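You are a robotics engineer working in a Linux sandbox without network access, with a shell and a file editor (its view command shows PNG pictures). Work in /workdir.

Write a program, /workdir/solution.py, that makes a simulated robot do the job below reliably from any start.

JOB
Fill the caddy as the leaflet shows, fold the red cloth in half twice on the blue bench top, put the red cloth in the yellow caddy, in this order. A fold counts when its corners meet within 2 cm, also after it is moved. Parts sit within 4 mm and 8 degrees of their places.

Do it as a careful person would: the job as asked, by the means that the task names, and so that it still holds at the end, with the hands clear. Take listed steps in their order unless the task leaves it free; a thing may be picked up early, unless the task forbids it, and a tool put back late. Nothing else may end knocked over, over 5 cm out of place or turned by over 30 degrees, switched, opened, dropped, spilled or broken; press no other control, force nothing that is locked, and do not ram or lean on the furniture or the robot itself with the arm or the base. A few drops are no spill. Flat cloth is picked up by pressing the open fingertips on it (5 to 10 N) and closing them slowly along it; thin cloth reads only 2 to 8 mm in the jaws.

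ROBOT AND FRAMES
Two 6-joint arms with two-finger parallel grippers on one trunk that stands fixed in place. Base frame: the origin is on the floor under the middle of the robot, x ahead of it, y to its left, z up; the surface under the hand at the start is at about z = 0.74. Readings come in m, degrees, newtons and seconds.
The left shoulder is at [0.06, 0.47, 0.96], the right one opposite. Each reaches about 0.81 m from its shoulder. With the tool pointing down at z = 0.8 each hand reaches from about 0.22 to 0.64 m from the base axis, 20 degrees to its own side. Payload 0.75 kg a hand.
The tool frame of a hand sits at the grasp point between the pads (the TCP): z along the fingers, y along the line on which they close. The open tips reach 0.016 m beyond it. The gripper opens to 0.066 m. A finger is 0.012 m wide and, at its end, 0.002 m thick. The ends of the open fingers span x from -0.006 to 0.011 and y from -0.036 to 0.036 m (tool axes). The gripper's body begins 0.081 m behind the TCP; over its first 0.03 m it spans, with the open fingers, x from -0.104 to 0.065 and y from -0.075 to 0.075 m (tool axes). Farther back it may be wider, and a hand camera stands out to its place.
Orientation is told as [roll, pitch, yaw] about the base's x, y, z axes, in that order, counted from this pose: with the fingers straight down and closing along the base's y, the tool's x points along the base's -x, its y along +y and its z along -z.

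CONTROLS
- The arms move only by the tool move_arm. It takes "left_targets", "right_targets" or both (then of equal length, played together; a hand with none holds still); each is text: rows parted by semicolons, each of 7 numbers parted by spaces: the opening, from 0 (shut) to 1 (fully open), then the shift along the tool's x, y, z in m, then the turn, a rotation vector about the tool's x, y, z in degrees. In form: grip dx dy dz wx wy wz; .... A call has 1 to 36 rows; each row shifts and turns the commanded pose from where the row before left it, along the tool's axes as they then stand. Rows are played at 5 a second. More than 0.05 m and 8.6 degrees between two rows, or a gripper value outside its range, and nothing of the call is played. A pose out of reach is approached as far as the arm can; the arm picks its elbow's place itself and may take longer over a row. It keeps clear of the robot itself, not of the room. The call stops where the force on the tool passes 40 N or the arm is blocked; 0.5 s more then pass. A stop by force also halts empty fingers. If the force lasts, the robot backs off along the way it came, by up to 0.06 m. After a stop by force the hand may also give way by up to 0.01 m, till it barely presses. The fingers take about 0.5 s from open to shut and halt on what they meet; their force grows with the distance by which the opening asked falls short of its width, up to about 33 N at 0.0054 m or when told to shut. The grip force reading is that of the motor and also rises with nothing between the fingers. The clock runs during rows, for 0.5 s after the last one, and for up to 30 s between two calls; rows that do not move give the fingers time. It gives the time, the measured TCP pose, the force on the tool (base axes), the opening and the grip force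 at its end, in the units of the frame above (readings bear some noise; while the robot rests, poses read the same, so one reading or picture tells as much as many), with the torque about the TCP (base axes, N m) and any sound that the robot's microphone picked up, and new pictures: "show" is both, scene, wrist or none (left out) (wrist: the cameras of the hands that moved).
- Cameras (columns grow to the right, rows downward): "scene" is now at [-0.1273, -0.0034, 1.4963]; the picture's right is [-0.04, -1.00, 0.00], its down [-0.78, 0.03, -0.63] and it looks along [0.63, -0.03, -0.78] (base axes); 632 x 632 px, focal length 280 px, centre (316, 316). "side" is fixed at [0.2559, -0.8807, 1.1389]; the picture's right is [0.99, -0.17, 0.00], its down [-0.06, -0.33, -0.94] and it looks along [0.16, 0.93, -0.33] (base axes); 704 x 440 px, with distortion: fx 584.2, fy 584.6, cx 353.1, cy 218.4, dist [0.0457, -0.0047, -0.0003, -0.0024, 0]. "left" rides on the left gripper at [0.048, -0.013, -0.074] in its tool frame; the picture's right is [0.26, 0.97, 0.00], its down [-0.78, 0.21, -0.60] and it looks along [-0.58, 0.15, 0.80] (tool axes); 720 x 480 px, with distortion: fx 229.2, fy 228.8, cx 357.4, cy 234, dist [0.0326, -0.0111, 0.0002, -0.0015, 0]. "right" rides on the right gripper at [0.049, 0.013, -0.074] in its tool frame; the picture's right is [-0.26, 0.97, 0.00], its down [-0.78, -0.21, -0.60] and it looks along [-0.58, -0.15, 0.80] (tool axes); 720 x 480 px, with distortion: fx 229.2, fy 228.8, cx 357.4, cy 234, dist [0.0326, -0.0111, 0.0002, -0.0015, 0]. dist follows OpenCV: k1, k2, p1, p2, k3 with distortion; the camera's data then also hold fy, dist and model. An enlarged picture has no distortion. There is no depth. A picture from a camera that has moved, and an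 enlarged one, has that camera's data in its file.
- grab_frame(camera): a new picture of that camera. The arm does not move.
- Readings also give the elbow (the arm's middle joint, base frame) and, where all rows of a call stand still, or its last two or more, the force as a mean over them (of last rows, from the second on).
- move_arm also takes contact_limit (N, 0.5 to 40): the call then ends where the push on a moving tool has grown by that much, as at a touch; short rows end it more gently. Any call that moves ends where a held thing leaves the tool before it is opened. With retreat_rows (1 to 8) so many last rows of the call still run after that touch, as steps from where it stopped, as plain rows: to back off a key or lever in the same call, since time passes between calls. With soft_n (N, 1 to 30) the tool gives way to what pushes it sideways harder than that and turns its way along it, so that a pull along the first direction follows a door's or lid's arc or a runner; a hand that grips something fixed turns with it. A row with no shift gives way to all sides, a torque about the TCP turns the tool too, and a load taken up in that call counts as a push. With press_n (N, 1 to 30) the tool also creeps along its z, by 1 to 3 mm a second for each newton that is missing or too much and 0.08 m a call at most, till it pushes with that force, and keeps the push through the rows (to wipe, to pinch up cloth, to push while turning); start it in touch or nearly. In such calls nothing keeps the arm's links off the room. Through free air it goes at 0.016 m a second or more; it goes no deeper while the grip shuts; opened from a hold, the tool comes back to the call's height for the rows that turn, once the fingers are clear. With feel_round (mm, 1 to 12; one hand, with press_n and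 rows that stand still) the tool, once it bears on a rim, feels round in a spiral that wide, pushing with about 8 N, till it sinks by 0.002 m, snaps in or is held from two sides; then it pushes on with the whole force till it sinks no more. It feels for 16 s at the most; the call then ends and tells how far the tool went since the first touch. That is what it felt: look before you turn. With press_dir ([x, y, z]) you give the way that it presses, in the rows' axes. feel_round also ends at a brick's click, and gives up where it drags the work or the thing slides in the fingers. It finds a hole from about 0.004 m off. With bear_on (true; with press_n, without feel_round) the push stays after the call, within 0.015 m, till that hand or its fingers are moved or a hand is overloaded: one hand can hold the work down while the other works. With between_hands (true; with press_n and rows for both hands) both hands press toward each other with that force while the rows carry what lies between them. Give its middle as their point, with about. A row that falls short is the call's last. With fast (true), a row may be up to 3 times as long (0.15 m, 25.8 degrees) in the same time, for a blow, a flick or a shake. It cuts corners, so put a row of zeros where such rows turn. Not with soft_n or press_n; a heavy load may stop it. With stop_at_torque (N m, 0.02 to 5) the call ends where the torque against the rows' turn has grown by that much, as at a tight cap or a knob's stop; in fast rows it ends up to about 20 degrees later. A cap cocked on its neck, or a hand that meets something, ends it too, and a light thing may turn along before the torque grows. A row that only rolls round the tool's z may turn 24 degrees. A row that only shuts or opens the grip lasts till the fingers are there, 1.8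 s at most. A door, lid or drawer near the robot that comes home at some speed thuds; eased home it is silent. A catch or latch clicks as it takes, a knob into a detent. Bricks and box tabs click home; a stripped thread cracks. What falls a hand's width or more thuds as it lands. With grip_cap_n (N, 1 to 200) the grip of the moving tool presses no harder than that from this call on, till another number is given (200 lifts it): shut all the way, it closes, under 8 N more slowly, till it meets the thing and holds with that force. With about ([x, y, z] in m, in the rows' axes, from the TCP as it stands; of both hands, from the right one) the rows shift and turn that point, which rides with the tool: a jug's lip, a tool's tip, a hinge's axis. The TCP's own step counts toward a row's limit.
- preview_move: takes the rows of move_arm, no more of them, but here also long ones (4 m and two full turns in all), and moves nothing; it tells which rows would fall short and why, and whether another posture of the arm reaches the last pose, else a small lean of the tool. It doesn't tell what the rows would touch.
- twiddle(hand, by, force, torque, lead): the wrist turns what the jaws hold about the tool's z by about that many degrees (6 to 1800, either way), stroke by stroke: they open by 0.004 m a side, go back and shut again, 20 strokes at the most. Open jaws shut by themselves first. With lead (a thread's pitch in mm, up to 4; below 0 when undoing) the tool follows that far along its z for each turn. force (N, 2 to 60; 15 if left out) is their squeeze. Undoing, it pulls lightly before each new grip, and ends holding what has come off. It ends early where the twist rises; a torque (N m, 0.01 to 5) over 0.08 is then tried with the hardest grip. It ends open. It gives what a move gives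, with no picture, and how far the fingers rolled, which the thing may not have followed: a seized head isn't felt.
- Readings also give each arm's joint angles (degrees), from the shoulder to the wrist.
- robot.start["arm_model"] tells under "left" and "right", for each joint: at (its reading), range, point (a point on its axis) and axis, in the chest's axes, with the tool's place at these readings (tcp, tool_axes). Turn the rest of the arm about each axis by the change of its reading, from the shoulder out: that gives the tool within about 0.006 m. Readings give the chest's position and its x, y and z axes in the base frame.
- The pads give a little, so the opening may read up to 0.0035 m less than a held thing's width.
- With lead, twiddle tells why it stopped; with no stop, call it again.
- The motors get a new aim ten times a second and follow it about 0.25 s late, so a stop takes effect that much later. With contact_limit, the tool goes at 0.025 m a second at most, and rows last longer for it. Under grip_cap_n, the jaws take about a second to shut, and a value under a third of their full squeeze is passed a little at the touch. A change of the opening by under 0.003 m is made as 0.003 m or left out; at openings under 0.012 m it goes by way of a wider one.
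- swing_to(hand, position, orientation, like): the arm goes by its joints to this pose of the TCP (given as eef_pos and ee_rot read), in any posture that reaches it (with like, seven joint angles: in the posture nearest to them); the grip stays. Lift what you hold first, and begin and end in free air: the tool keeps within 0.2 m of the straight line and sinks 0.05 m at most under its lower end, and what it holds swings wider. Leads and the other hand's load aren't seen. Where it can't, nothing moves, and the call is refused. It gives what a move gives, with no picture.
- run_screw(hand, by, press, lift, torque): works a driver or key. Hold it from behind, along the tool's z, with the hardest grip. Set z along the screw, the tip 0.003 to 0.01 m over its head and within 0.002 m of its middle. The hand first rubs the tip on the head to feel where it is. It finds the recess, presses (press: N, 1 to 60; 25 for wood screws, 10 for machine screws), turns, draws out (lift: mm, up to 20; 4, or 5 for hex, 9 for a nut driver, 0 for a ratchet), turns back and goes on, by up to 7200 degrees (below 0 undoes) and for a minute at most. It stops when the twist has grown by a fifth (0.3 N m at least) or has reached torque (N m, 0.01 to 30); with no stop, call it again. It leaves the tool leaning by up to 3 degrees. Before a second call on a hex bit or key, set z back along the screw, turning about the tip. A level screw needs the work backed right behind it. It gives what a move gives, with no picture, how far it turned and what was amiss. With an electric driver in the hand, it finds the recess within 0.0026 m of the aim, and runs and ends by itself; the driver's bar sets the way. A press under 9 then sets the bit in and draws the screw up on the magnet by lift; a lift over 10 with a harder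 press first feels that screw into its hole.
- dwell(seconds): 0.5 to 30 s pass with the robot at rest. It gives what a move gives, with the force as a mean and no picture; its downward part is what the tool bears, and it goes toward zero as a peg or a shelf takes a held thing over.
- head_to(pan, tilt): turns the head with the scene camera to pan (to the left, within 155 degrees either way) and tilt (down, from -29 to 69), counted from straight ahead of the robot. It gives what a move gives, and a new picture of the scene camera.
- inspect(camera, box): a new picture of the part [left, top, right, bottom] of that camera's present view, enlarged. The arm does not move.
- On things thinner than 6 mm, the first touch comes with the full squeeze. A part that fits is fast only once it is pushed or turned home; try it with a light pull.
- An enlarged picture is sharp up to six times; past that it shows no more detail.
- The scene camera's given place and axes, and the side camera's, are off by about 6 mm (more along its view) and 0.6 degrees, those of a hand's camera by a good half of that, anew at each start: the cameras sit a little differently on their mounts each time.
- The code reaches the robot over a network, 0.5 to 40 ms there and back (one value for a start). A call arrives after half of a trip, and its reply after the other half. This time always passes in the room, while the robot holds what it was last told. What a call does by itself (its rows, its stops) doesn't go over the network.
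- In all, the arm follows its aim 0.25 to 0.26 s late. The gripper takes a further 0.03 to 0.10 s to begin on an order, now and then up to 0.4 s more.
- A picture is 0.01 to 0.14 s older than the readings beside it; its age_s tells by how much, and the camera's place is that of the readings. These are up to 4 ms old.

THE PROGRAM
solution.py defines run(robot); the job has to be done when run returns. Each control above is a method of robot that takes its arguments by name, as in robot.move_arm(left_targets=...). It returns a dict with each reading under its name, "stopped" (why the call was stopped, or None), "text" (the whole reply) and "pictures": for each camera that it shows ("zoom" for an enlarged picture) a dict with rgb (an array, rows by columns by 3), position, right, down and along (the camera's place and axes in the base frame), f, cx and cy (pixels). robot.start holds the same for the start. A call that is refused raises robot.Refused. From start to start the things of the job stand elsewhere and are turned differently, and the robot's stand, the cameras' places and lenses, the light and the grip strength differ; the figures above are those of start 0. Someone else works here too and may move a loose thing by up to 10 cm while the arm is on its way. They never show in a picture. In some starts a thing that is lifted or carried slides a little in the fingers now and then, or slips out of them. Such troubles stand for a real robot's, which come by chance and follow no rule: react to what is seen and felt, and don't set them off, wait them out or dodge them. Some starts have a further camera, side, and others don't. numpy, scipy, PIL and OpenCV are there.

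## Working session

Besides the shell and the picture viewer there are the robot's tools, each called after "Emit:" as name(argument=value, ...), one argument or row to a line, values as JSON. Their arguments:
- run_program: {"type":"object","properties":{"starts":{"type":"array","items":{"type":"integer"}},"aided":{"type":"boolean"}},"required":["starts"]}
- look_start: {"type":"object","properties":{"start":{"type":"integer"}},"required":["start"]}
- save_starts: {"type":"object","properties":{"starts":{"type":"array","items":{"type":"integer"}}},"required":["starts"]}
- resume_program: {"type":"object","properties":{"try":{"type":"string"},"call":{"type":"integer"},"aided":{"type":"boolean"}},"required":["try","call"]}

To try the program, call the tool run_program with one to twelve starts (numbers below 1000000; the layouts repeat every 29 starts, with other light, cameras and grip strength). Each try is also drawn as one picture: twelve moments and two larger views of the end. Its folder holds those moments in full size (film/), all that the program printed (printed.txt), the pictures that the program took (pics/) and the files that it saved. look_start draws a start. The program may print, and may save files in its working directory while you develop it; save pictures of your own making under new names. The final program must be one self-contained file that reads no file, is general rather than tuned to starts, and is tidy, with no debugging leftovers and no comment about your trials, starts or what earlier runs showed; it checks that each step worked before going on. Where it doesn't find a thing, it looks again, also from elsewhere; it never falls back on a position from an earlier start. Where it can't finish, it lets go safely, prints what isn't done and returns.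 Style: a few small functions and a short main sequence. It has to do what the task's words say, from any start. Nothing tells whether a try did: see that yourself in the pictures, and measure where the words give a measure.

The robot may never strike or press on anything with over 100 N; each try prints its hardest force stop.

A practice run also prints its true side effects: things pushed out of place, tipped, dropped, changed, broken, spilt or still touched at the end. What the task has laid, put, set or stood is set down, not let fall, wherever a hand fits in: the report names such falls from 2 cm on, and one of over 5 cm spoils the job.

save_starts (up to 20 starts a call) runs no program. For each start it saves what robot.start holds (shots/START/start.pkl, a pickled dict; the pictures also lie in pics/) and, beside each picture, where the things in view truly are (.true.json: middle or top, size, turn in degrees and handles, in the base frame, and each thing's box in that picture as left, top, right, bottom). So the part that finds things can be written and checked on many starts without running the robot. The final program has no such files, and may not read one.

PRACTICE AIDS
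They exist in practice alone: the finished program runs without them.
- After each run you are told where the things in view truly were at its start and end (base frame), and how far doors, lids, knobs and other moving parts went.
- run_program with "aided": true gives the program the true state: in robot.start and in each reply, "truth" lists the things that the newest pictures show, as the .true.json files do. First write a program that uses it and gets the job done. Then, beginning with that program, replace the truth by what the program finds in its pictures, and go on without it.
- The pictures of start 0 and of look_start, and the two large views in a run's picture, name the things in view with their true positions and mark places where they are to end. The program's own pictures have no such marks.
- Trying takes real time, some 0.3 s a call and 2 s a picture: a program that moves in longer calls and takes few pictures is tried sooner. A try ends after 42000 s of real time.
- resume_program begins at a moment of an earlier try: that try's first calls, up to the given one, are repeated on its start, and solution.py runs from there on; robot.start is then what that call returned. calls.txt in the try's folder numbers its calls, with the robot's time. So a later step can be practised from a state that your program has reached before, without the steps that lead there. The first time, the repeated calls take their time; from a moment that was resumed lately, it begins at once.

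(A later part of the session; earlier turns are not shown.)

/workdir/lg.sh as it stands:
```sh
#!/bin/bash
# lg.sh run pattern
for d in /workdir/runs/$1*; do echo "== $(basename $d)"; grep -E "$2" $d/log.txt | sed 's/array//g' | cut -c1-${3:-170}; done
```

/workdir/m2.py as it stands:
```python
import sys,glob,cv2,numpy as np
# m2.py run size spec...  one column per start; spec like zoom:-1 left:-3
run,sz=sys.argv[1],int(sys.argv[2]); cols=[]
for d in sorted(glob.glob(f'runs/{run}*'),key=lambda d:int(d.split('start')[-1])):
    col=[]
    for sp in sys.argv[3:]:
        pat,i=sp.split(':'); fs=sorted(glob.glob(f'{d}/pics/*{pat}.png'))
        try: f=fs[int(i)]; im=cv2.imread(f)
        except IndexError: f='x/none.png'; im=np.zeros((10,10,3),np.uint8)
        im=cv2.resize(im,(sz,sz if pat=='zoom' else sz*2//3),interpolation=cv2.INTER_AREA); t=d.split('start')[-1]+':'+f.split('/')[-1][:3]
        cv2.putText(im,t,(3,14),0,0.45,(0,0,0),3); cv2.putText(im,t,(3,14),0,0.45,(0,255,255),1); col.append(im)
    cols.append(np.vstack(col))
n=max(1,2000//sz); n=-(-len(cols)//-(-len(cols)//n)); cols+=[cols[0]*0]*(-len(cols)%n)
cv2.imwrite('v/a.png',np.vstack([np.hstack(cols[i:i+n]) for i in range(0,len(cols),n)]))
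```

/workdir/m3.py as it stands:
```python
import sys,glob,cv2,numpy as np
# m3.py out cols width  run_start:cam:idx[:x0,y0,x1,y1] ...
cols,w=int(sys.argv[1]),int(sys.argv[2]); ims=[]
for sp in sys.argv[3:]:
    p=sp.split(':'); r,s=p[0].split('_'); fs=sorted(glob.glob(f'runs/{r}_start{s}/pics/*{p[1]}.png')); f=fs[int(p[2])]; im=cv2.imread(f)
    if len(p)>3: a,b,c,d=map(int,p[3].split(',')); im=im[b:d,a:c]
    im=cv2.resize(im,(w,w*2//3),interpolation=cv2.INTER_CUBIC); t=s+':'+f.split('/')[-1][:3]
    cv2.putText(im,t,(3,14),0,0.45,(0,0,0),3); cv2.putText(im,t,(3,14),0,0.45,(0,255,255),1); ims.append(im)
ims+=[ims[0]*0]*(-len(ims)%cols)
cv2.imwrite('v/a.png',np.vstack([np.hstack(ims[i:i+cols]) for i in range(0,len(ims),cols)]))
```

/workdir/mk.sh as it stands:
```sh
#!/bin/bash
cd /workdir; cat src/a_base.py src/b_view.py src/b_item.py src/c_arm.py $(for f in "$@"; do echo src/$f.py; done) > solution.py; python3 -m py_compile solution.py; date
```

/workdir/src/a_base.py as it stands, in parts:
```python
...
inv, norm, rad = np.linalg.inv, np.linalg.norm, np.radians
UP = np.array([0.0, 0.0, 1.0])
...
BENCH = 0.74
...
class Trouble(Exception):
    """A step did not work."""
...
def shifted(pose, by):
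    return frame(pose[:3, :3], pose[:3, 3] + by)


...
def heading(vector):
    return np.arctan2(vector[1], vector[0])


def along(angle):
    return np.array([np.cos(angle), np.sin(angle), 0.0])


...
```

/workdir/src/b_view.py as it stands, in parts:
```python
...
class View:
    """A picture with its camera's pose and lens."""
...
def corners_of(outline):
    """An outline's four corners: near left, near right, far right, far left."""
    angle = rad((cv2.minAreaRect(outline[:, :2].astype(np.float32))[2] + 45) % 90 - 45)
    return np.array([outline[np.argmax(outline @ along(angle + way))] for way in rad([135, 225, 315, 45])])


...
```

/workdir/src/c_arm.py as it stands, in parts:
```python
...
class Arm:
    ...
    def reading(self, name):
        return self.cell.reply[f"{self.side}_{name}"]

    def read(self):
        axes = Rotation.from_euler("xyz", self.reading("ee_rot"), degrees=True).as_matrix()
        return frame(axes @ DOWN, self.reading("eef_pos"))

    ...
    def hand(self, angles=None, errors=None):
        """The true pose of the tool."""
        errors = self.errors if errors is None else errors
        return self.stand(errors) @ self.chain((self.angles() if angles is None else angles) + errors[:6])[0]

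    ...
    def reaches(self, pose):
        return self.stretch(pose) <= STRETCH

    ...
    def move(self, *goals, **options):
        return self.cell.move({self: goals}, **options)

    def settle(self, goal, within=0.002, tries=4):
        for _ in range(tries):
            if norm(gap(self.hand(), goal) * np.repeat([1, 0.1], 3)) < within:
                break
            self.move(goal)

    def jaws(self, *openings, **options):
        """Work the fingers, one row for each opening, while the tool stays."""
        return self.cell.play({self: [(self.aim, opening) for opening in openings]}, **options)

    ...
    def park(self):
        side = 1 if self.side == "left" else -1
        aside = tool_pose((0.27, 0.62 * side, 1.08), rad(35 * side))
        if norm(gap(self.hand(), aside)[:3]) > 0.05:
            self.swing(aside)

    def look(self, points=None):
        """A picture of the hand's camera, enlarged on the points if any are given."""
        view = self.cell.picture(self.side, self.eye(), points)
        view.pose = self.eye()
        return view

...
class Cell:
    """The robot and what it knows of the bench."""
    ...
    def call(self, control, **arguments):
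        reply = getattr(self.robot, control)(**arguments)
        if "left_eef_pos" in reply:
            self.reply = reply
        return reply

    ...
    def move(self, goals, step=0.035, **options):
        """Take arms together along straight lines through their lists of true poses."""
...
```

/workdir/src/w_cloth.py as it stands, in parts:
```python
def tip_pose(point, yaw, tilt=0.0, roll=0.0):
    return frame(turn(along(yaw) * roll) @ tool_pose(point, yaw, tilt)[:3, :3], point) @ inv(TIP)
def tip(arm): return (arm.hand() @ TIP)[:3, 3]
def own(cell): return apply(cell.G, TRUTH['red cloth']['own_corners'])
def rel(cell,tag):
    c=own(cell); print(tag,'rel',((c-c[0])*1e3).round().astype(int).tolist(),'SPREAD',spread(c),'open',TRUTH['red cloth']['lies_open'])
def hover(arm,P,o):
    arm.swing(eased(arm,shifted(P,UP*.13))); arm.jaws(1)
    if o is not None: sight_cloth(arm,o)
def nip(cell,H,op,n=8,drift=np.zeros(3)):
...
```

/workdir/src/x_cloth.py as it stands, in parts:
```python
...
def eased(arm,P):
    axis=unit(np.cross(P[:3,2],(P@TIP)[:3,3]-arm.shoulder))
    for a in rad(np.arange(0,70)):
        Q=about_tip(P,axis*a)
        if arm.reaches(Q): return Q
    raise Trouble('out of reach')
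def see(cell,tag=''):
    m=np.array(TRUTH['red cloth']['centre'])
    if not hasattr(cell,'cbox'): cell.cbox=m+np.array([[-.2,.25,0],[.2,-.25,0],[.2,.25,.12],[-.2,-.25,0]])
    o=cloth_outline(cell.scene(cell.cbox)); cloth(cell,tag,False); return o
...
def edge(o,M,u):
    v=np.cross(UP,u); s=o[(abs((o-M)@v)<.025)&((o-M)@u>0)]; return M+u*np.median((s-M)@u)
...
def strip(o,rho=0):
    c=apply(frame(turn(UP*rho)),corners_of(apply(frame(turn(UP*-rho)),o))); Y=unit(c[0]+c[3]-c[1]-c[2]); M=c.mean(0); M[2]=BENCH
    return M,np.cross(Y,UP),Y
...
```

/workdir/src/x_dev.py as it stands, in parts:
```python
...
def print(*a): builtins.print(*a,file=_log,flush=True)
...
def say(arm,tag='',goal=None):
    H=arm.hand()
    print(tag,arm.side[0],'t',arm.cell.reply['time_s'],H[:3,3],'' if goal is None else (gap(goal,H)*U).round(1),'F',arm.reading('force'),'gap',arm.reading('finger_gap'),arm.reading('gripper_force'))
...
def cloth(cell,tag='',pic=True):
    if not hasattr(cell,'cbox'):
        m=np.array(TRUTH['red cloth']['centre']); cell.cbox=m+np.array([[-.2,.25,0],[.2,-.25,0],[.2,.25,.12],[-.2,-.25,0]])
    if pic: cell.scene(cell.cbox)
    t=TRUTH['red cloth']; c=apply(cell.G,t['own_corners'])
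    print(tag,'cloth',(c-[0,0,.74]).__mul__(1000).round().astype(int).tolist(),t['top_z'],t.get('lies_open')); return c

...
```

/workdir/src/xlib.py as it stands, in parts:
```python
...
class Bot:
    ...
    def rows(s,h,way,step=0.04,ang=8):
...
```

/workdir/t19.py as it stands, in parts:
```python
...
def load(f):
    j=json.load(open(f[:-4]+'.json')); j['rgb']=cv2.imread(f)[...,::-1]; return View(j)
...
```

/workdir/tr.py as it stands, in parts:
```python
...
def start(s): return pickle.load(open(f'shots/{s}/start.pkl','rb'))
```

```bash
cd /workdir; ./lg.sh 040 'FOLD1|NIP|RETRY|Trouble|SPREAD|corner-tip|wide|^down [lr]|^D ' 150 | awk '/FOLD1/{f=1} /^==/{f=0;print} f'; python3 m2.py 040 300 zoom:10 zoom:11 zoom:12 zoom:13 zoom:14 zoom:-1
```

```text
== 040_start12
FOLD1 dx 6 2 dy -14 -10 top 0.759 0.52
NIP r 0 0.0041 24.0 [ 2.4 -2.5  9.   1.  -0.2 -0.2]
NIP l 1 0.0015 24.6 [ 2.8 -7.4  1.5 -0.6 -1.4  0.1]
wide 0.09393917084663725 off -0.004346277174466043
corner-tip [[-87.0, -43.0, -63.0], [-6.0, -5.0, -5.0]] gaps [0.0015, 0.0037]
D [0.007 0.195 0.   ] v [ 0.02  -0.03   0.002]
down l t 121.1 [0.461 0.216 0.764] [ 0.   0.6 -1.1  0.   0.1 -0.2] F [1.1, 0.1, 1.7] gap 0.0015 24.0
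down r t 121.1 [0.356 0.195 0.764] [-0.1  0.3  0.6  0.3 -0.   0. ] F [3.5, 11.4, 3.8] gap 0.0037 24.2
2 rel [[0, 0, 0], [-145, -63, 6], [-22, -5, 21], [-1, -15, 1]] SPREAD 158 open 0.27
== 040_start16
FOLD1 dx 29 3 dy 31 1 top 0.77 0.48
NIP r 0 0.0032 28.2 [ 5.4  1.2  3.9  0.9 -0.3 -0.2]
NIP l 1 0.0021 28.0 [ 6.3 -5.7  1.6 -1.  -0.8  0.3]
wide 0.09549221373988746 off -0.009299911916030466
corner-tip [[-5.0, -6.0, 14.0], [7.0, -3.0, 15.0]] gaps [0.0021, 0.0032]
D [-0.058  0.19   0.   ] v [ 0.017 -0.036  0.002]
down l t 120.9 [0.395 0.263 0.767] [ 0.7  0.2  2.  -0.6  0.   0.1] F [2.2, -2.8, 3.1] gap 0.0021 28.4
down r t 120.9 [0.292 0.222 0.782] [ 2.8 -7.9 20.  -2.7  0.2 -1.2] F [2.0, 4.9, 2.3] gap 0.0032 27.5
2 rel [[0, 0, 0], [-30, -87, 13], [-17, -72, 12], [-18, 2, 6]] SPREAD 93 open 0.23
== 040_start19
FOLD1 dx 8 3 dy -4 -21 top 0.764 0.49
NIP r 1 0.0031 28.1 [ 2.1 -2.7  0.4 -0.2 -0.2 -0.1]
NIP l 1 0.0 22.3 [ 0.  -8.  -0.6 -0.6 -0.6 -0.1]
RETRY no cloth
NIP l 1 0.0018 27.9 [-0.9 -1.7 -0.7 -0.6  0.2 -0.1]
wide 0.09579939882850087 off 0.002676355700698583
corner-tip [[-16.0, -4.0, 18.0], [-11.0, -4.0, 10.0]] gaps [0.0018, 0.0031]
D [0.032 0.211 0.   ] v [-0.026 -0.03   0.002]
    raise Trouble('out of reach')
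<run_path>.Trouble: out of reach
== 040_start21
FOLD1 dx -15 2 dy -23 -20 top 0.76 0.52
NIP r 0 0.0022 33.4 [ 3.1  8.7 18.3  2.4 -0.7  0. ]
NIP l 1 0.0019 32.8 [ 2.9 -4.   1.6 -0.9  0.2 -0. ]
wide 0.0977580911837539 off -0.017239585757203597
corner-tip [[-5.0, -7.0, 13.0], [45.0, -63.0, -105.0]] gaps [0.0016, 0.0022]
D [-0.006  0.179  0.   ] v [-0.027 -0.041  0.002]
down l t 118.0 [0.442 0.21  0.765] [ 0.4 -0.4  0.3 -0.2  0.   0.1] F [-9.1, 3.3, 4.6] gap 0.0016 32.8
down r t 118.0 [0.33  0.194 0.774] [-1.2  0.8 10.1 -0.6 -0.5 -0.4] F [0.0, -2.5, 3.4] gap 0.0022 33.4
2 rel [[0, 0, 0], [7, -60, 27], [88, -173, 36], [4, -15, -2]] SPREAD 197 open 0.28
== 040_start22
FOLD1 dx 73 64 dy -14 -47 top 0.758 0.61
NIP r 1 0.0029 29.8 [ 2.6  7.  16.7  2.1 -0.9 -0. ]
NIP l 1 0.0 22.5 [-3.2 -4.8  0.1 -0.6  0.1 -0.4]
RETRY no cloth
NIP l 1 0.0019 30.0 [-0.6 -4.9 -0.  -1.  -0.3 -0.1]
wide 0.09889830501065303 off -0.007437756904226708
corner-tip [[-58.0, 21.0, -92.0], [8.0, 0.0, 9.0]] gaps [0.0018, 0.0029]
D [0.004 0.209 0.   ] v [-0.007 -0.02   0.001]
down l t 133.2 [0.448 0.234 0.767] [ 1.  -0.6  1.6 -0.2 -0.  -0.1] F [-9.6, 2.1, 4.8] gap 0.0018 30.4
down r t 133.2 [0.338 0.213 0.769] [ 1.   0.3  6.5 -0.1 -0.2 -0.3] F [0.3, 4.9, 3.2] gap 0.0029 30.0
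2 rel [[0, 0, 0], [-7, -104, 3], [67, -8, 4], [72, -32, 0]] SPREAD 121 open 0.33
== 040_start23
FOLD1 dx 4 8 dy -18 -8 top 0.758 0.53
NIP r 0 0.0034 22.9 [ 4.4  2.6  5.2  1.1 -0.7 -0.1]
NIP l 0 0.0 17.5 [-5.2 -6.2  0.2 -0.4  0.3 -0.1]
RETRY no cloth
NIP l 0 0.0 17.9 [-0.6 -9.1 -1.6 -1.  -0.5 -0.3]
RETRY no cloth
NIP l 0 0.002 23.5 [-4.3 -7.7 -1.1  0.1  0.1 -0.2]
wide 0.09624093383023305 off 0.0001109965737158539
corner-tip [[-19.0, -1.0, -8.0], [-19.0, 1.0, -9.0]] gaps [0.0019, 0.0034]
D [-0.018  0.2    0.   ] v [-0.032 -0.04   0.002]
down l t 135.9 [0.426 0.248 0.765] [-1.3 -0.3 -0.4 -0.2  0.3  0.1] F [0.1, -0.7, 6.3] gap 0.0019 22.9
down r t 135.9 [0.32  0.227 0.762] [ 1.5  0.6  0.9  0.1 -0.2  0.1] F [0.2, 2.2, 4.6] gap 0.0032 23.0
2 rel [[0, 0, 0], [6, 5, 18], [16, -48, 23], [8, -13, -2]] SPREAD 56 open 0.27
```

View /workdir/v/a.png

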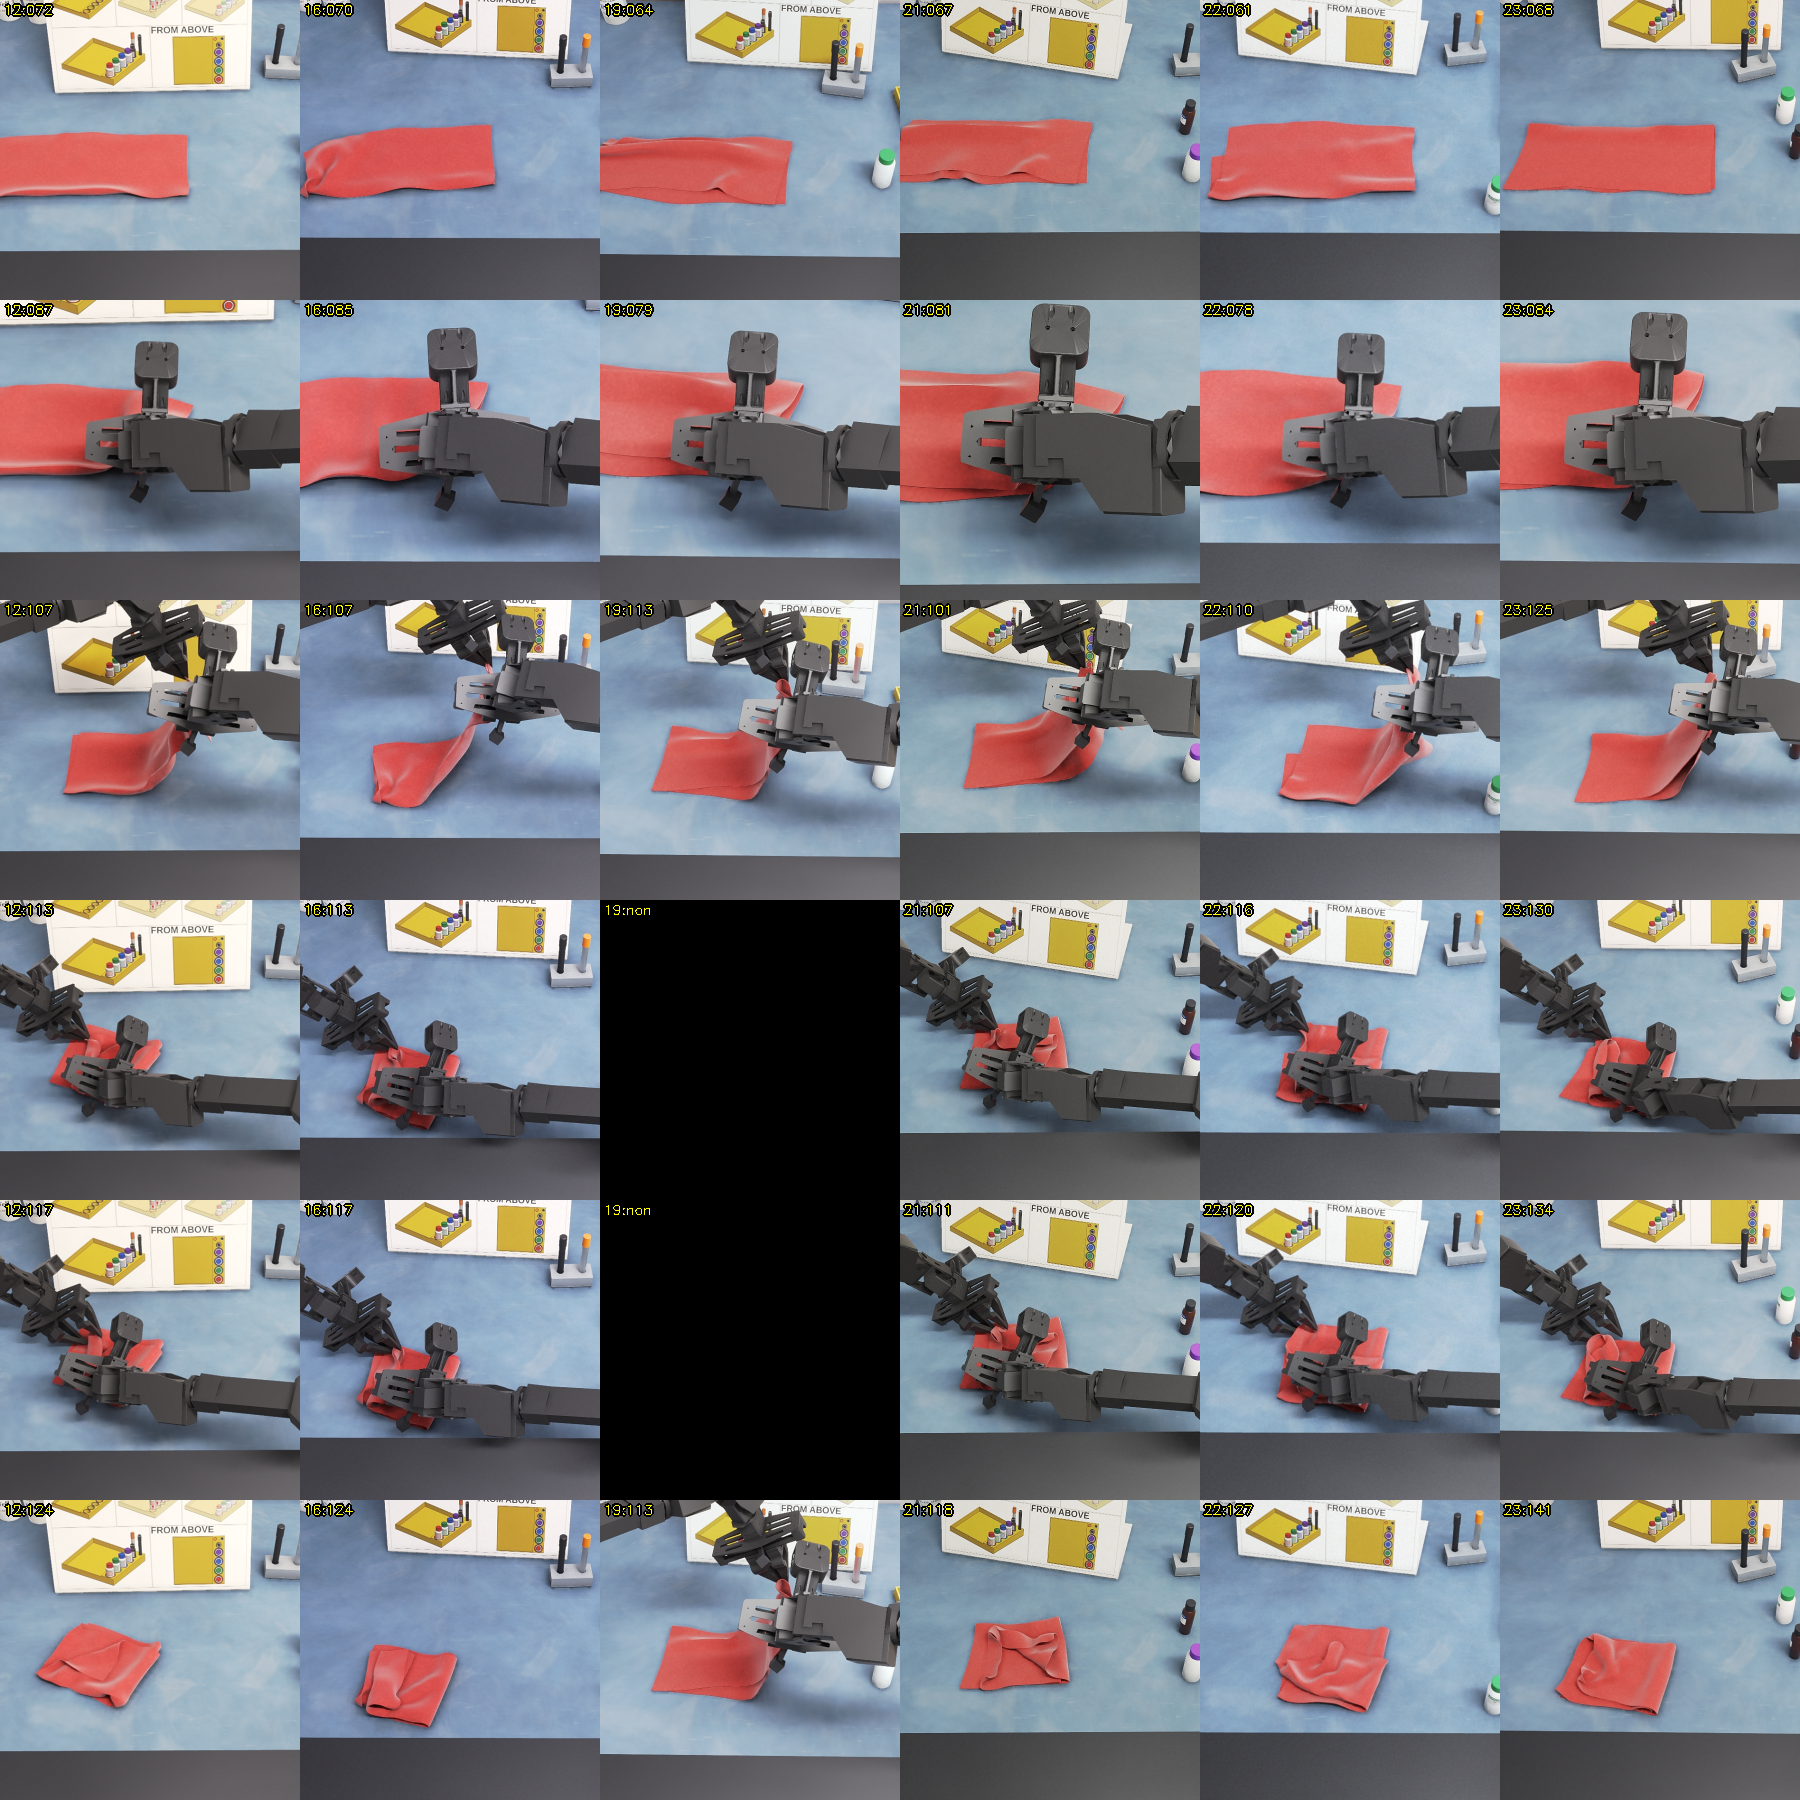

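```bash
cd /workdir; python3 m3.py 4 490 040_16:left:-4 040_16:left:-3 040_16:left:-2 040_16:left:-1 040_16:right:-4 040_16:right:-3 040_16:right:-2 040_16:right:-1 040_23:left:-4 040_23:left:-3 040_23:left:-2 040_23:left:-1 040_23:right:-4 040_23:right:-3 040_23:right:-2 040_23:right:-1; grep -E '^(down|open|2done) cloth' runs/040_start{16,23}/log.txt | cut -c1-170
```

```text
runs/040_start16/log.txt:down cloth [[414, 282, 1], [386, 248, 27], [397, 251, 28], [395, 285, 4]] 0.789 0.22
runs/040_start16/log.txt:open cloth [[414, 282, 1], [388, 243, 32], [398, 243, 27], [396, 285, 5]] 0.785 0.22
runs/040_start16/log.txt:2done cloth [[412, 292, 1], [383, 205, 14], [395, 220, 13], [394, 294, 7]] 0.786 0.23
runs/040_start23/log.txt:down cloth [[299, 315, 3], [306, 241, 6], [306, 242, 6], [304, 301, 1]] 0.778 0.25
runs/040_start23/log.txt:open cloth [[297, 312, 2], [313, 228, 24], [323, 231, 15], [305, 298, 1]] 0.788 0.25
runs/040_start23/log.txt:2done cloth [[297, 312, 3], [303, 317, 21], [313, 264, 26], [305, 299, 1]] 0.779 0.27
```

View /workdir/v/a.png

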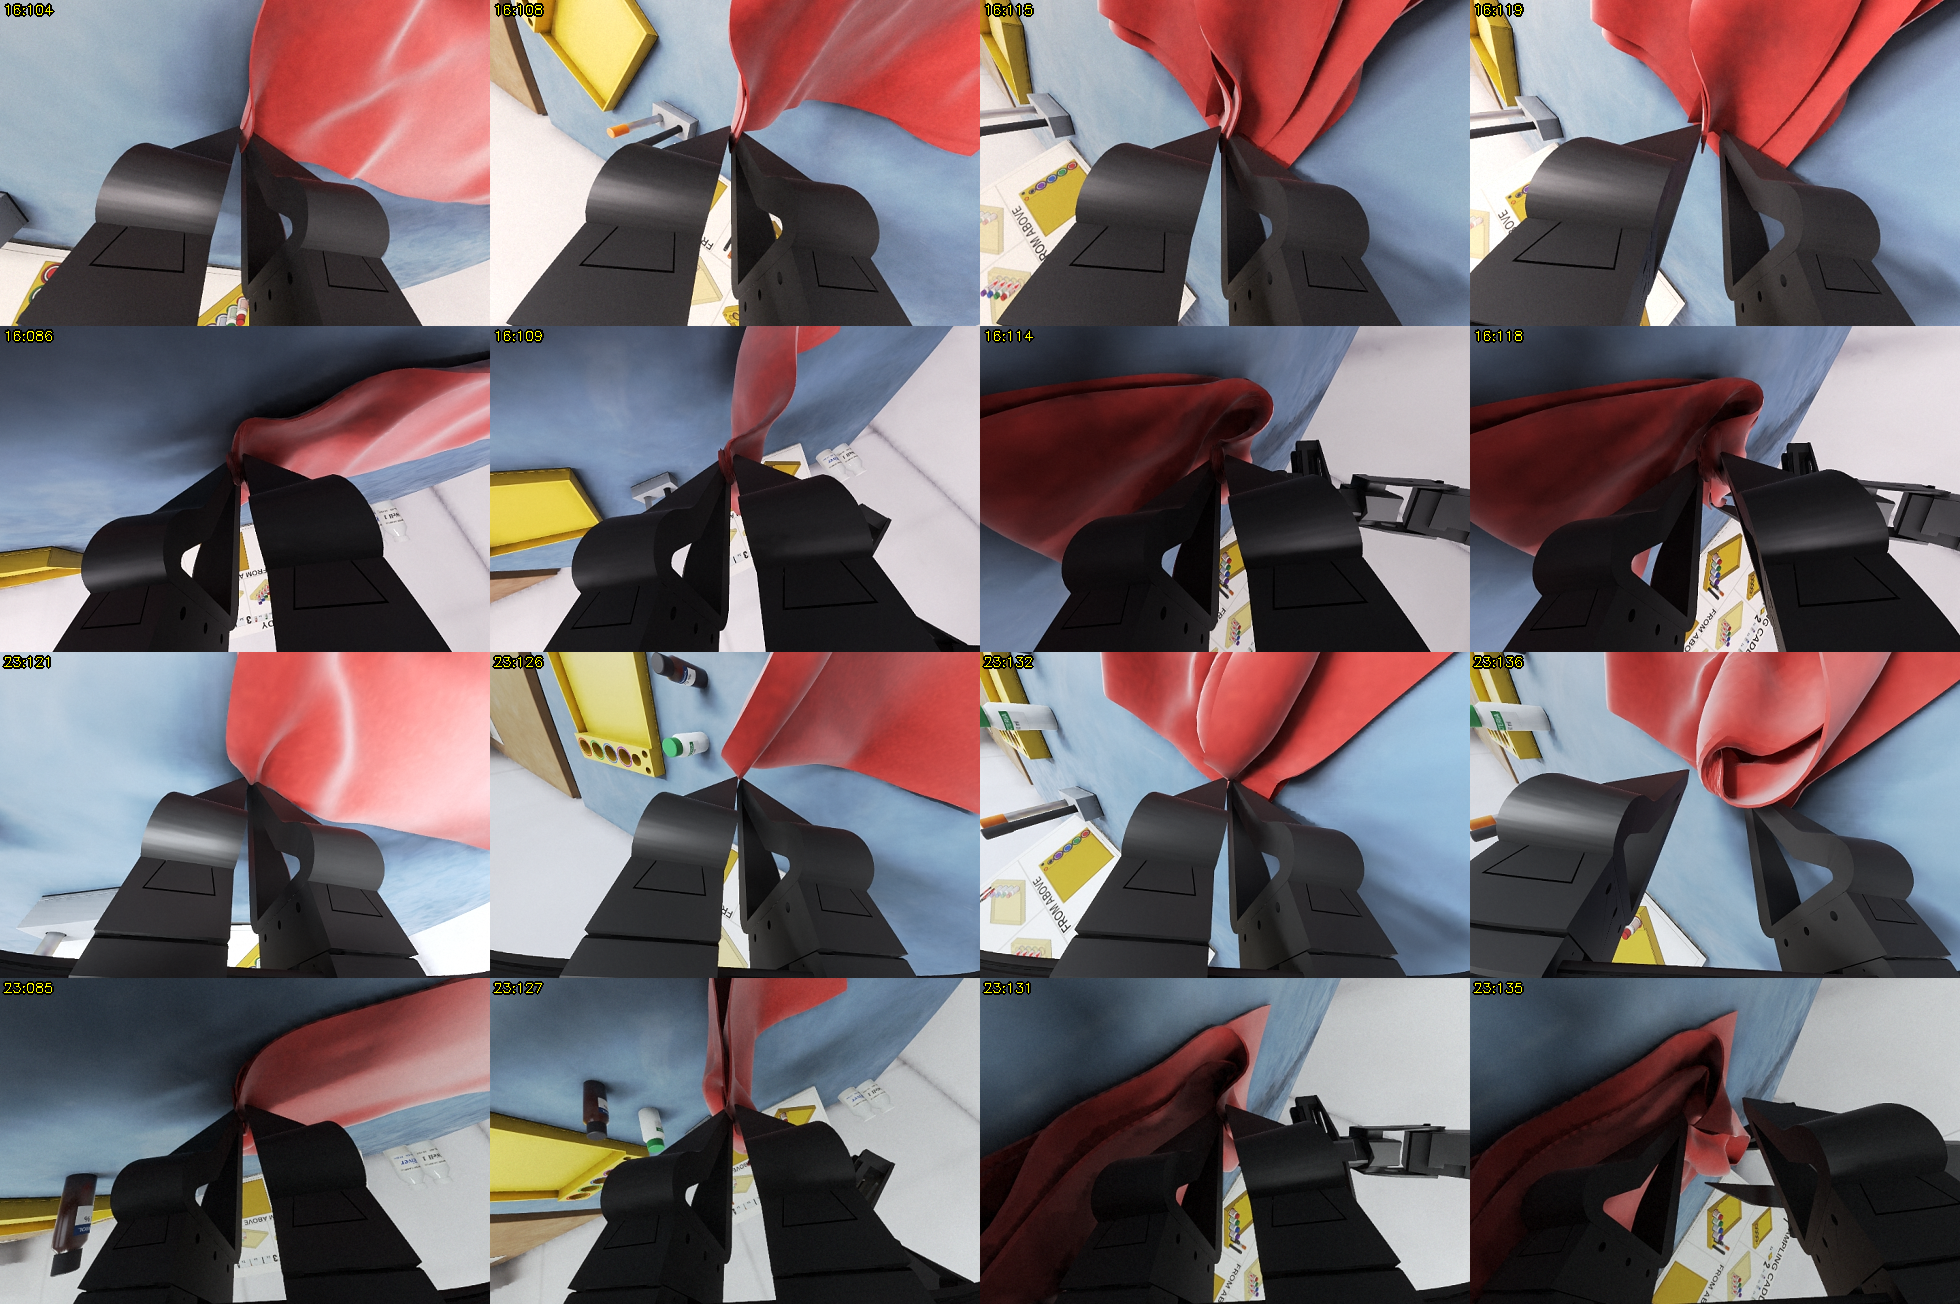

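```bash
cd /workdir; cat >> src/x_dev.py <<'EOF'
def again(robot):
    """pop the next queued experiment and rebuild the cell of its try"""
    import os,types
    jobs=eval(open('/workdir/queue.txt').read())
    here=np.array(robot.start['left_joint angles']); t=robot.start['time_s']
    for i,(name,kw) in enumerate(jobs):
        if not any(abs(float(l.split()[1])-t)<.11 and 'swing_to' in l for l in open(f'/workdir/runs/{name}/calls.txt') if l[0].isdigit()): continue
        try: os.close(os.open(f'/workdir/q/{i}',os.O_CREAT|os.O_EXCL)); break
        except FileExistsError: pass
    print('JOB',i,name,kw)
    cell=Cell(types.SimpleNamespace(start=pickle.load(open(f"/workdir/shots/{name.split('start')[1]}/start.pkl",'rb')))); cell.robot,cell.reply=robot,robot.start
    s=pickle.load(open(f'/workdir/runs/{name}/state.pkl','rb')); cell.caddy,cell.G,cell.scene_error=s['caddy'],s['G'],s['se']
    for a,e in zip(cell.arms,s['errors']): a.errors,a.doubt,a.aim,a.leaning=e; a.grip=.45
    cell.lenses['scene']=View(cell.call('head_to',pan=0,tilt=50)['pictures']['scene'])
    return cell,kw
EOF
cat > src/v_cloth.py <<'EOF'
def scoop_at(cell,a,E,hx,tilt,op,roll=3,clear=.005,n=7,side=1,keep=1):
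    """side=1: the edge faces -Y"""
    Y=along(hx+np.pi/2)*side; half=op*.033
    for i in range(3):
        g=E+Y*(half-clear)+UP*(half*np.sin(rad(roll))+.008*np.sin(tilt))
        P=tip_pose(g,hx,tilt,rad(roll)*side); a.move(shifted(P,UP*.03))
        try: nip(cell,{a:P},op,n,Y*half*keep); return shifted(P,Y*half*keep)
        except Trouble as t:
            print('RETRY',t); a.stopped=False; a.jaws(.3); a.move(shifted(a.hand(),UP*.03)); op+=.05; half=op*.033; roll+=1
    raise Trouble('no scoop')
def roll_over(cell,o,op=.65,inset=.018,al=35,h=.05,hl=.014,lean=45,tail=0,roll=4,hold=.5,turnby=0,pics=1):
    L,R=cell.arms; M,X,Y=strip(o); hx=heading(X); c=corners_of(o); c[:,2]=BENCH; c0=own(cell)
    B=edge(o,c[1]+X*inset+Y*.03,-Y); B[2]=BENCH; hs=hx-rad(turnby)
    t=next(t for t in rad(np.arange(0,45,1)) if L.reaches(tip_pose(B+Y*.018,hs,t,rad(roll)))); print('tiltL',np.degrees(t))
    hover(L,tip_pose(B+Y*.02,hs,t),o); scoop_at(cell,L,B,hs,t,op,roll); L.look(); a=tip(L); a[2]=BENCH
    C=c0[[1,2]].mean(0); C[2]=BENCH; g=a-C; print('g',g)
    def pose(s,alpha,z,lean):
        """the fold crosses the open edge at s from the corner, at an angle alpha"""
        n=along(hx+np.pi/2-rad(alpha)); p=a+2*((C+Y*s-a)@n)*n
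        return eased(L,tip_pose(p+UP*z,hx-rad(2*alpha)*min(1,lean/30),0,-rad(lean)))
    L.move(eased(L,tip_pose(a+UP*.02,hs,t)),step=.02)
    n=along(hx+np.pi/2-rad(al))
    L.move(eased(L,tip_pose(a+UP*h+n*.025,hx-rad(al),0,-rad(25))),pose(.12,al,h,lean),step=.02); cloth(cell,'a'); L.look()
    print('corner-tip',((own(cell)[[1,2]]-tip(L))*1e3).round().tolist(),L.reading('finger_gap'))
    L.move(pose(.16,al*.85,h,lean),pose(.185,al*hold,h,lean),step=.02); cloth(cell,'b')
    L.move(pose(.19,al*hold*.4,h*.8,lean),step=.02); cloth(cell,'c'); low=own(cell)[[0,3]].mean(0)
    e=low+X*(g@X)-Y*(g@Y+tail); e[2]=BENCH
    P=tip_pose(e+UP*hl,hx,0,-rad(lean)); L.move(shifted(P,UP*.012),P,step=.015); L.settle(P,.002,2); say(L,'laid',P); cloth(cell,'laid'); L.look()
    L.jaws(.3,.6,.6); L.look(); cloth(cell,'open',False)
    L.move(shifted(P,Y*.05+UP*.015),shifted(P,Y*.07+UP*.12),step=.02); L.park()
    o=see(cell,'2done'); rel(cell,'2'); return o
EOF
cat > src/r1.py <<'EOF'
@guarded
def run(robot):
    cell,kw=again(robot); cell.cbox=np.array([[.25,.44,.74],[.55,-.04,.74],[.5,.44,.8],[.25,-.04,.74]])
    roll_over(cell,see(cell),**kw)
EOF
mkdir -p q; rm -f q/*; echo "[('040_start23',dict()),('040_start23',dict(al=45,h=.08))]" > queue.txt
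./mk.sh x_dev x_cloth w_cloth v_cloth r1; python3 -c "import solution"; grep -n -B3 inspect runs/040_start23/calls.txt | grep -A1 swing_to | tail -8; head -3 runs/040_start23/calls.txt
```

```text
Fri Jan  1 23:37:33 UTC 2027
--
56-56 74.8 s swing_to
57-57 77.1 s swing_to
58:58 77.1 s inspect
--
119-119 140.3 s swing_to
120-120 144.1 s swing_to
121:121 144.1 s inspect
1 2.7 s swing_to
2 4.5 s swing_to
3 5.5 s head_to
```

Emit:
resume_program(
  try="040_start23",
  call=57,
  aided=true,
)

```text
start 23: the program ran to its end; ended at 126 s after 34 calls; force stops 0; side effects: none; picture: runs/041_start23/film.png
truly, at the start (base frame, m): red capped bottle middle [0.268, -0.536, 0.782], turned 158.0 degrees; green capped bottle middle [0.476, -0.12, 0.782], turned 154.0 degrees; blue capped bottle middle [0.276, -0.342, 0.782], turned -62.0 degrees; purple capped bottle middle [0.237, -0.421, 0.782], turned -87.0 degrees; small spirit bottle middle [0.385, -0.136, 0.785], turned 146.0 degrees; thermometer case middle [0.615, -0.082, 0.807], turned -71.0 degrees; black labelling marker middle [0.599, -0.037, 0.807], turned -71.0 degrees; red cloth middle [0.385, 0.134, 0.741], its own corners [[0.227, 0.329, 0.741], [0.236, -0.053, 0.742], [0.534, -0.055, 0.741], [0.526, 0.327, 0.741]], 100% lying open; blue bench top top [0.56, 0.005, 0.74], turned -90.0 degrees; yellow caddy top [0.453, -0.36, 0.745], turned 12.0 degrees; pen stand middle [0.607, -0.06, 0.755], turned -71.0 degrees; yellow caddy middle [0.48, -0.354, 0.757], turned 12.0 degrees; leaflet middle [0.773, 0.085, 0.873], turned -90.0 degrees
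truly, at the end (base frame, m): red capped bottle middle [0.268, -0.536, 0.782], turned 158.0 degrees; green capped bottle middle [0.476, -0.12, 0.782], turned 154.0 degrees; blue capped bottle middle [0.276, -0.342, 0.782], turned -62.0 degrees; purple capped bottle middle [0.237, -0.421, 0.782], turned -87.0 degrees; small spirit bottle middle [0.385, -0.136, 0.785], turned 146.0 degrees; thermometer case middle [0.615, -0.082, 0.807], turned -71.0 degrees; black labelling marker middle [0.599, -0.037, 0.807], turned -71.0 degrees; red cloth middle [0.353, 0.352, 0.747], its own corners [[0.281, 0.436, 0.743], [0.316, 0.441, 0.742], [0.291, 0.438, 0.747], [0.29, 0.425, 0.741]], 28% lying open; blue bench top top [0.56, 0.005, 0.74], turned -90.0 degrees; yellow caddy top [0.453, -0.36, 0.745], turned 12.0 degrees
```

Emit:
resume_program(
  try="040_start23",
  call=57,
  aided=true,
)

```text
start 23: the program ran to its end; ended at 114 s after 32 calls; force stops 0; side effects: none; picture: runs/042_start23/film.png
truly, at the start (base frame, m): red capped bottle middle [0.268, -0.536, 0.782], turned 158.0 degrees; green capped bottle middle [0.476, -0.12, 0.782], turned 154.0 degrees; blue capped bottle middle [0.276, -0.342, 0.782], turned -62.0 degrees; purple capped bottle middle [0.237, -0.421, 0.782], turned -87.0 degrees; small spirit bottle middle [0.385, -0.136, 0.785], turned 146.0 degrees; thermometer case middle [0.615, -0.082, 0.807], turned -71.0 degrees; black labelling marker middle [0.599, -0.037, 0.807], turned -71.0 degrees; red cloth middle [0.385, 0.134, 0.741], its own corners [[0.227, 0.329, 0.741], [0.236, -0.053, 0.742], [0.534, -0.055, 0.741], [0.526, 0.327, 0.741]], 100% lying open; blue bench top top [0.56, 0.005, 0.74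], turned -90.0 degrees; yellow caddy top [0.453, -0.36, 0.745], turned 12.0 degrees; pen stand middle [0.607, -0.06, 0.755], turned -71.0 degrees; yellow caddy middle [0.48, -0.354, 0.757], turned 12.0 degrees; leaflet middle [0.773, 0.085, 0.873], turned -90.0 degrees
truly, at the end (base frame, m): red capped bottle middle [0.268, -0.536, 0.782], turned 158.0 degrees; green capped bottle middle [0.476, -0.12, 0.782], turned 154.0 degrees; blue capped bottle middle [0.276, -0.342, 0.782], turned -62.0 degrees; purple capped bottle middle [0.237, -0.421, 0.782], turned -87.0 degrees; small spirit bottle middle [0.385, -0.136, 0.785], turned 146.0 degrees; thermometer case middle [0.615, -0.082, 0.807], turned -71.0 degrees; black labelling marker middle [0.599, -0.037, 0.807], turned -71.0 degrees; red cloth middle [0.358, 0.32, 0.745], its own corners [[0.289, 0.42, 0.743], [0.285, 0.41, 0.743], [0.29, 0.406, 0.746], [0.297, 0.409, 0.741]], 28% lying open; blue bench top top [0.56, 0.005, 0.74], turned -90.0 degrees; yellow caddy top [0.453, -0.36, 0.745], turned 12.0 degrees
```

```bash
cd /workdir; ls runs | tail -3; cat > m4.py <<'EOF'
import sys,glob,cv2,numpy as np
# m4.py height kinds run... : one row per run with all its pictures of these kinds
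h=int(sys.argv[1]); rows=[]
for r in sys.argv[3:]:
  for d in sorted(glob.glob(f'runs/{r}*')):
    ims=[]
    for f in sorted(glob.glob(d+'/pics/*.png')):
        if f.split('_')[-1][:-4] in sys.argv[2].split(',') and not f.split('/')[-1].startswith('000'):
            im=cv2.imread(f); im=cv2.resize(im,(im.shape[1]*h//im.shape[0],h),interpolation=cv2.INTER_AREA); t=d[5:8]+':'+f.split('/')[-1][:3]
            cv2.putText(im,t,(3,14),0,0.45,(0,0,0),3); cv2.putText(im,t,(3,14),0,0.45,(0,255,255),1); ims.append(im)
    if ims: rows.append(np.hstack(ims))
w=max(r.shape[1] for r in rows); cv2.imwrite('v/a.png',np.vstack([np.pad(r,((0,0),(0,w-r.shape[1]),(0,0))) for r in rows]))
EOF
for r in 041 042; do ./lg.sh $r 'JOB|NIP|RETRY|Trouble|Error|SPREAD|corner-tip|^g |^laid' 150; done; python3 m4.py 320 zoom 041 042
```

```text
040_start23
041_start23
042_start23
== 041_start23
JOB 0 040_start23 {}
NIP l 3 0.0046 19.3 [ 1.9 -7.2  2.3 -0.9 -0.4  0. ]
g [0.025 0.027 0.   ]
corner-tip [[-6.0, 35.0, -6.0], [-5.0, 9.0, 1.0]] 0.0027
laid l t 119.4 [0.336 0.38  0.766] [-0.5 -1.   0.3 -0.1  0.2 -0. ] F [-3.4, 1.7, 5.8] gap 0.0027 14.8
laid cloth [[296, 398, 3], [313, 386, 5], [322, 369, 16], [306, 389, 1]] 0.803 0.25
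2 rel [[0, 0, 0], [35, 5, -1], [10, 2, 4], [9, -11, -2]] SPREAD 35 open 0.28
== 042_start23
JOB 1 040_start23 {'al': 45, 'h': 0.08}
NIP l 0 0.0026 23.0 [-3.2 -3.9  0.1 -0.2  0.   0.1]
g [0.02 0.03 0.  ]
corner-tip [[16.0, 26.0, 11.0], [12.0, 23.0, 15.0]] 0.0024
laid l t 108.5 [0.333 0.383 0.765] [-0.7 -0.7 -0.4 -0.1 -0.1 -0.2] F [-6.1, -0.3, 3.4] gap 0.0024 23.3
laid cloth [[302, 403, 3], [303, 388, 22], [310, 384, 28], [310, 393, 1]] 0.768 0.27
2 rel [[0, 0, 0], [-4, -10, 0], [1, -14, 3], [8, -11, -2]] SPREAD 14 open 0.28
```

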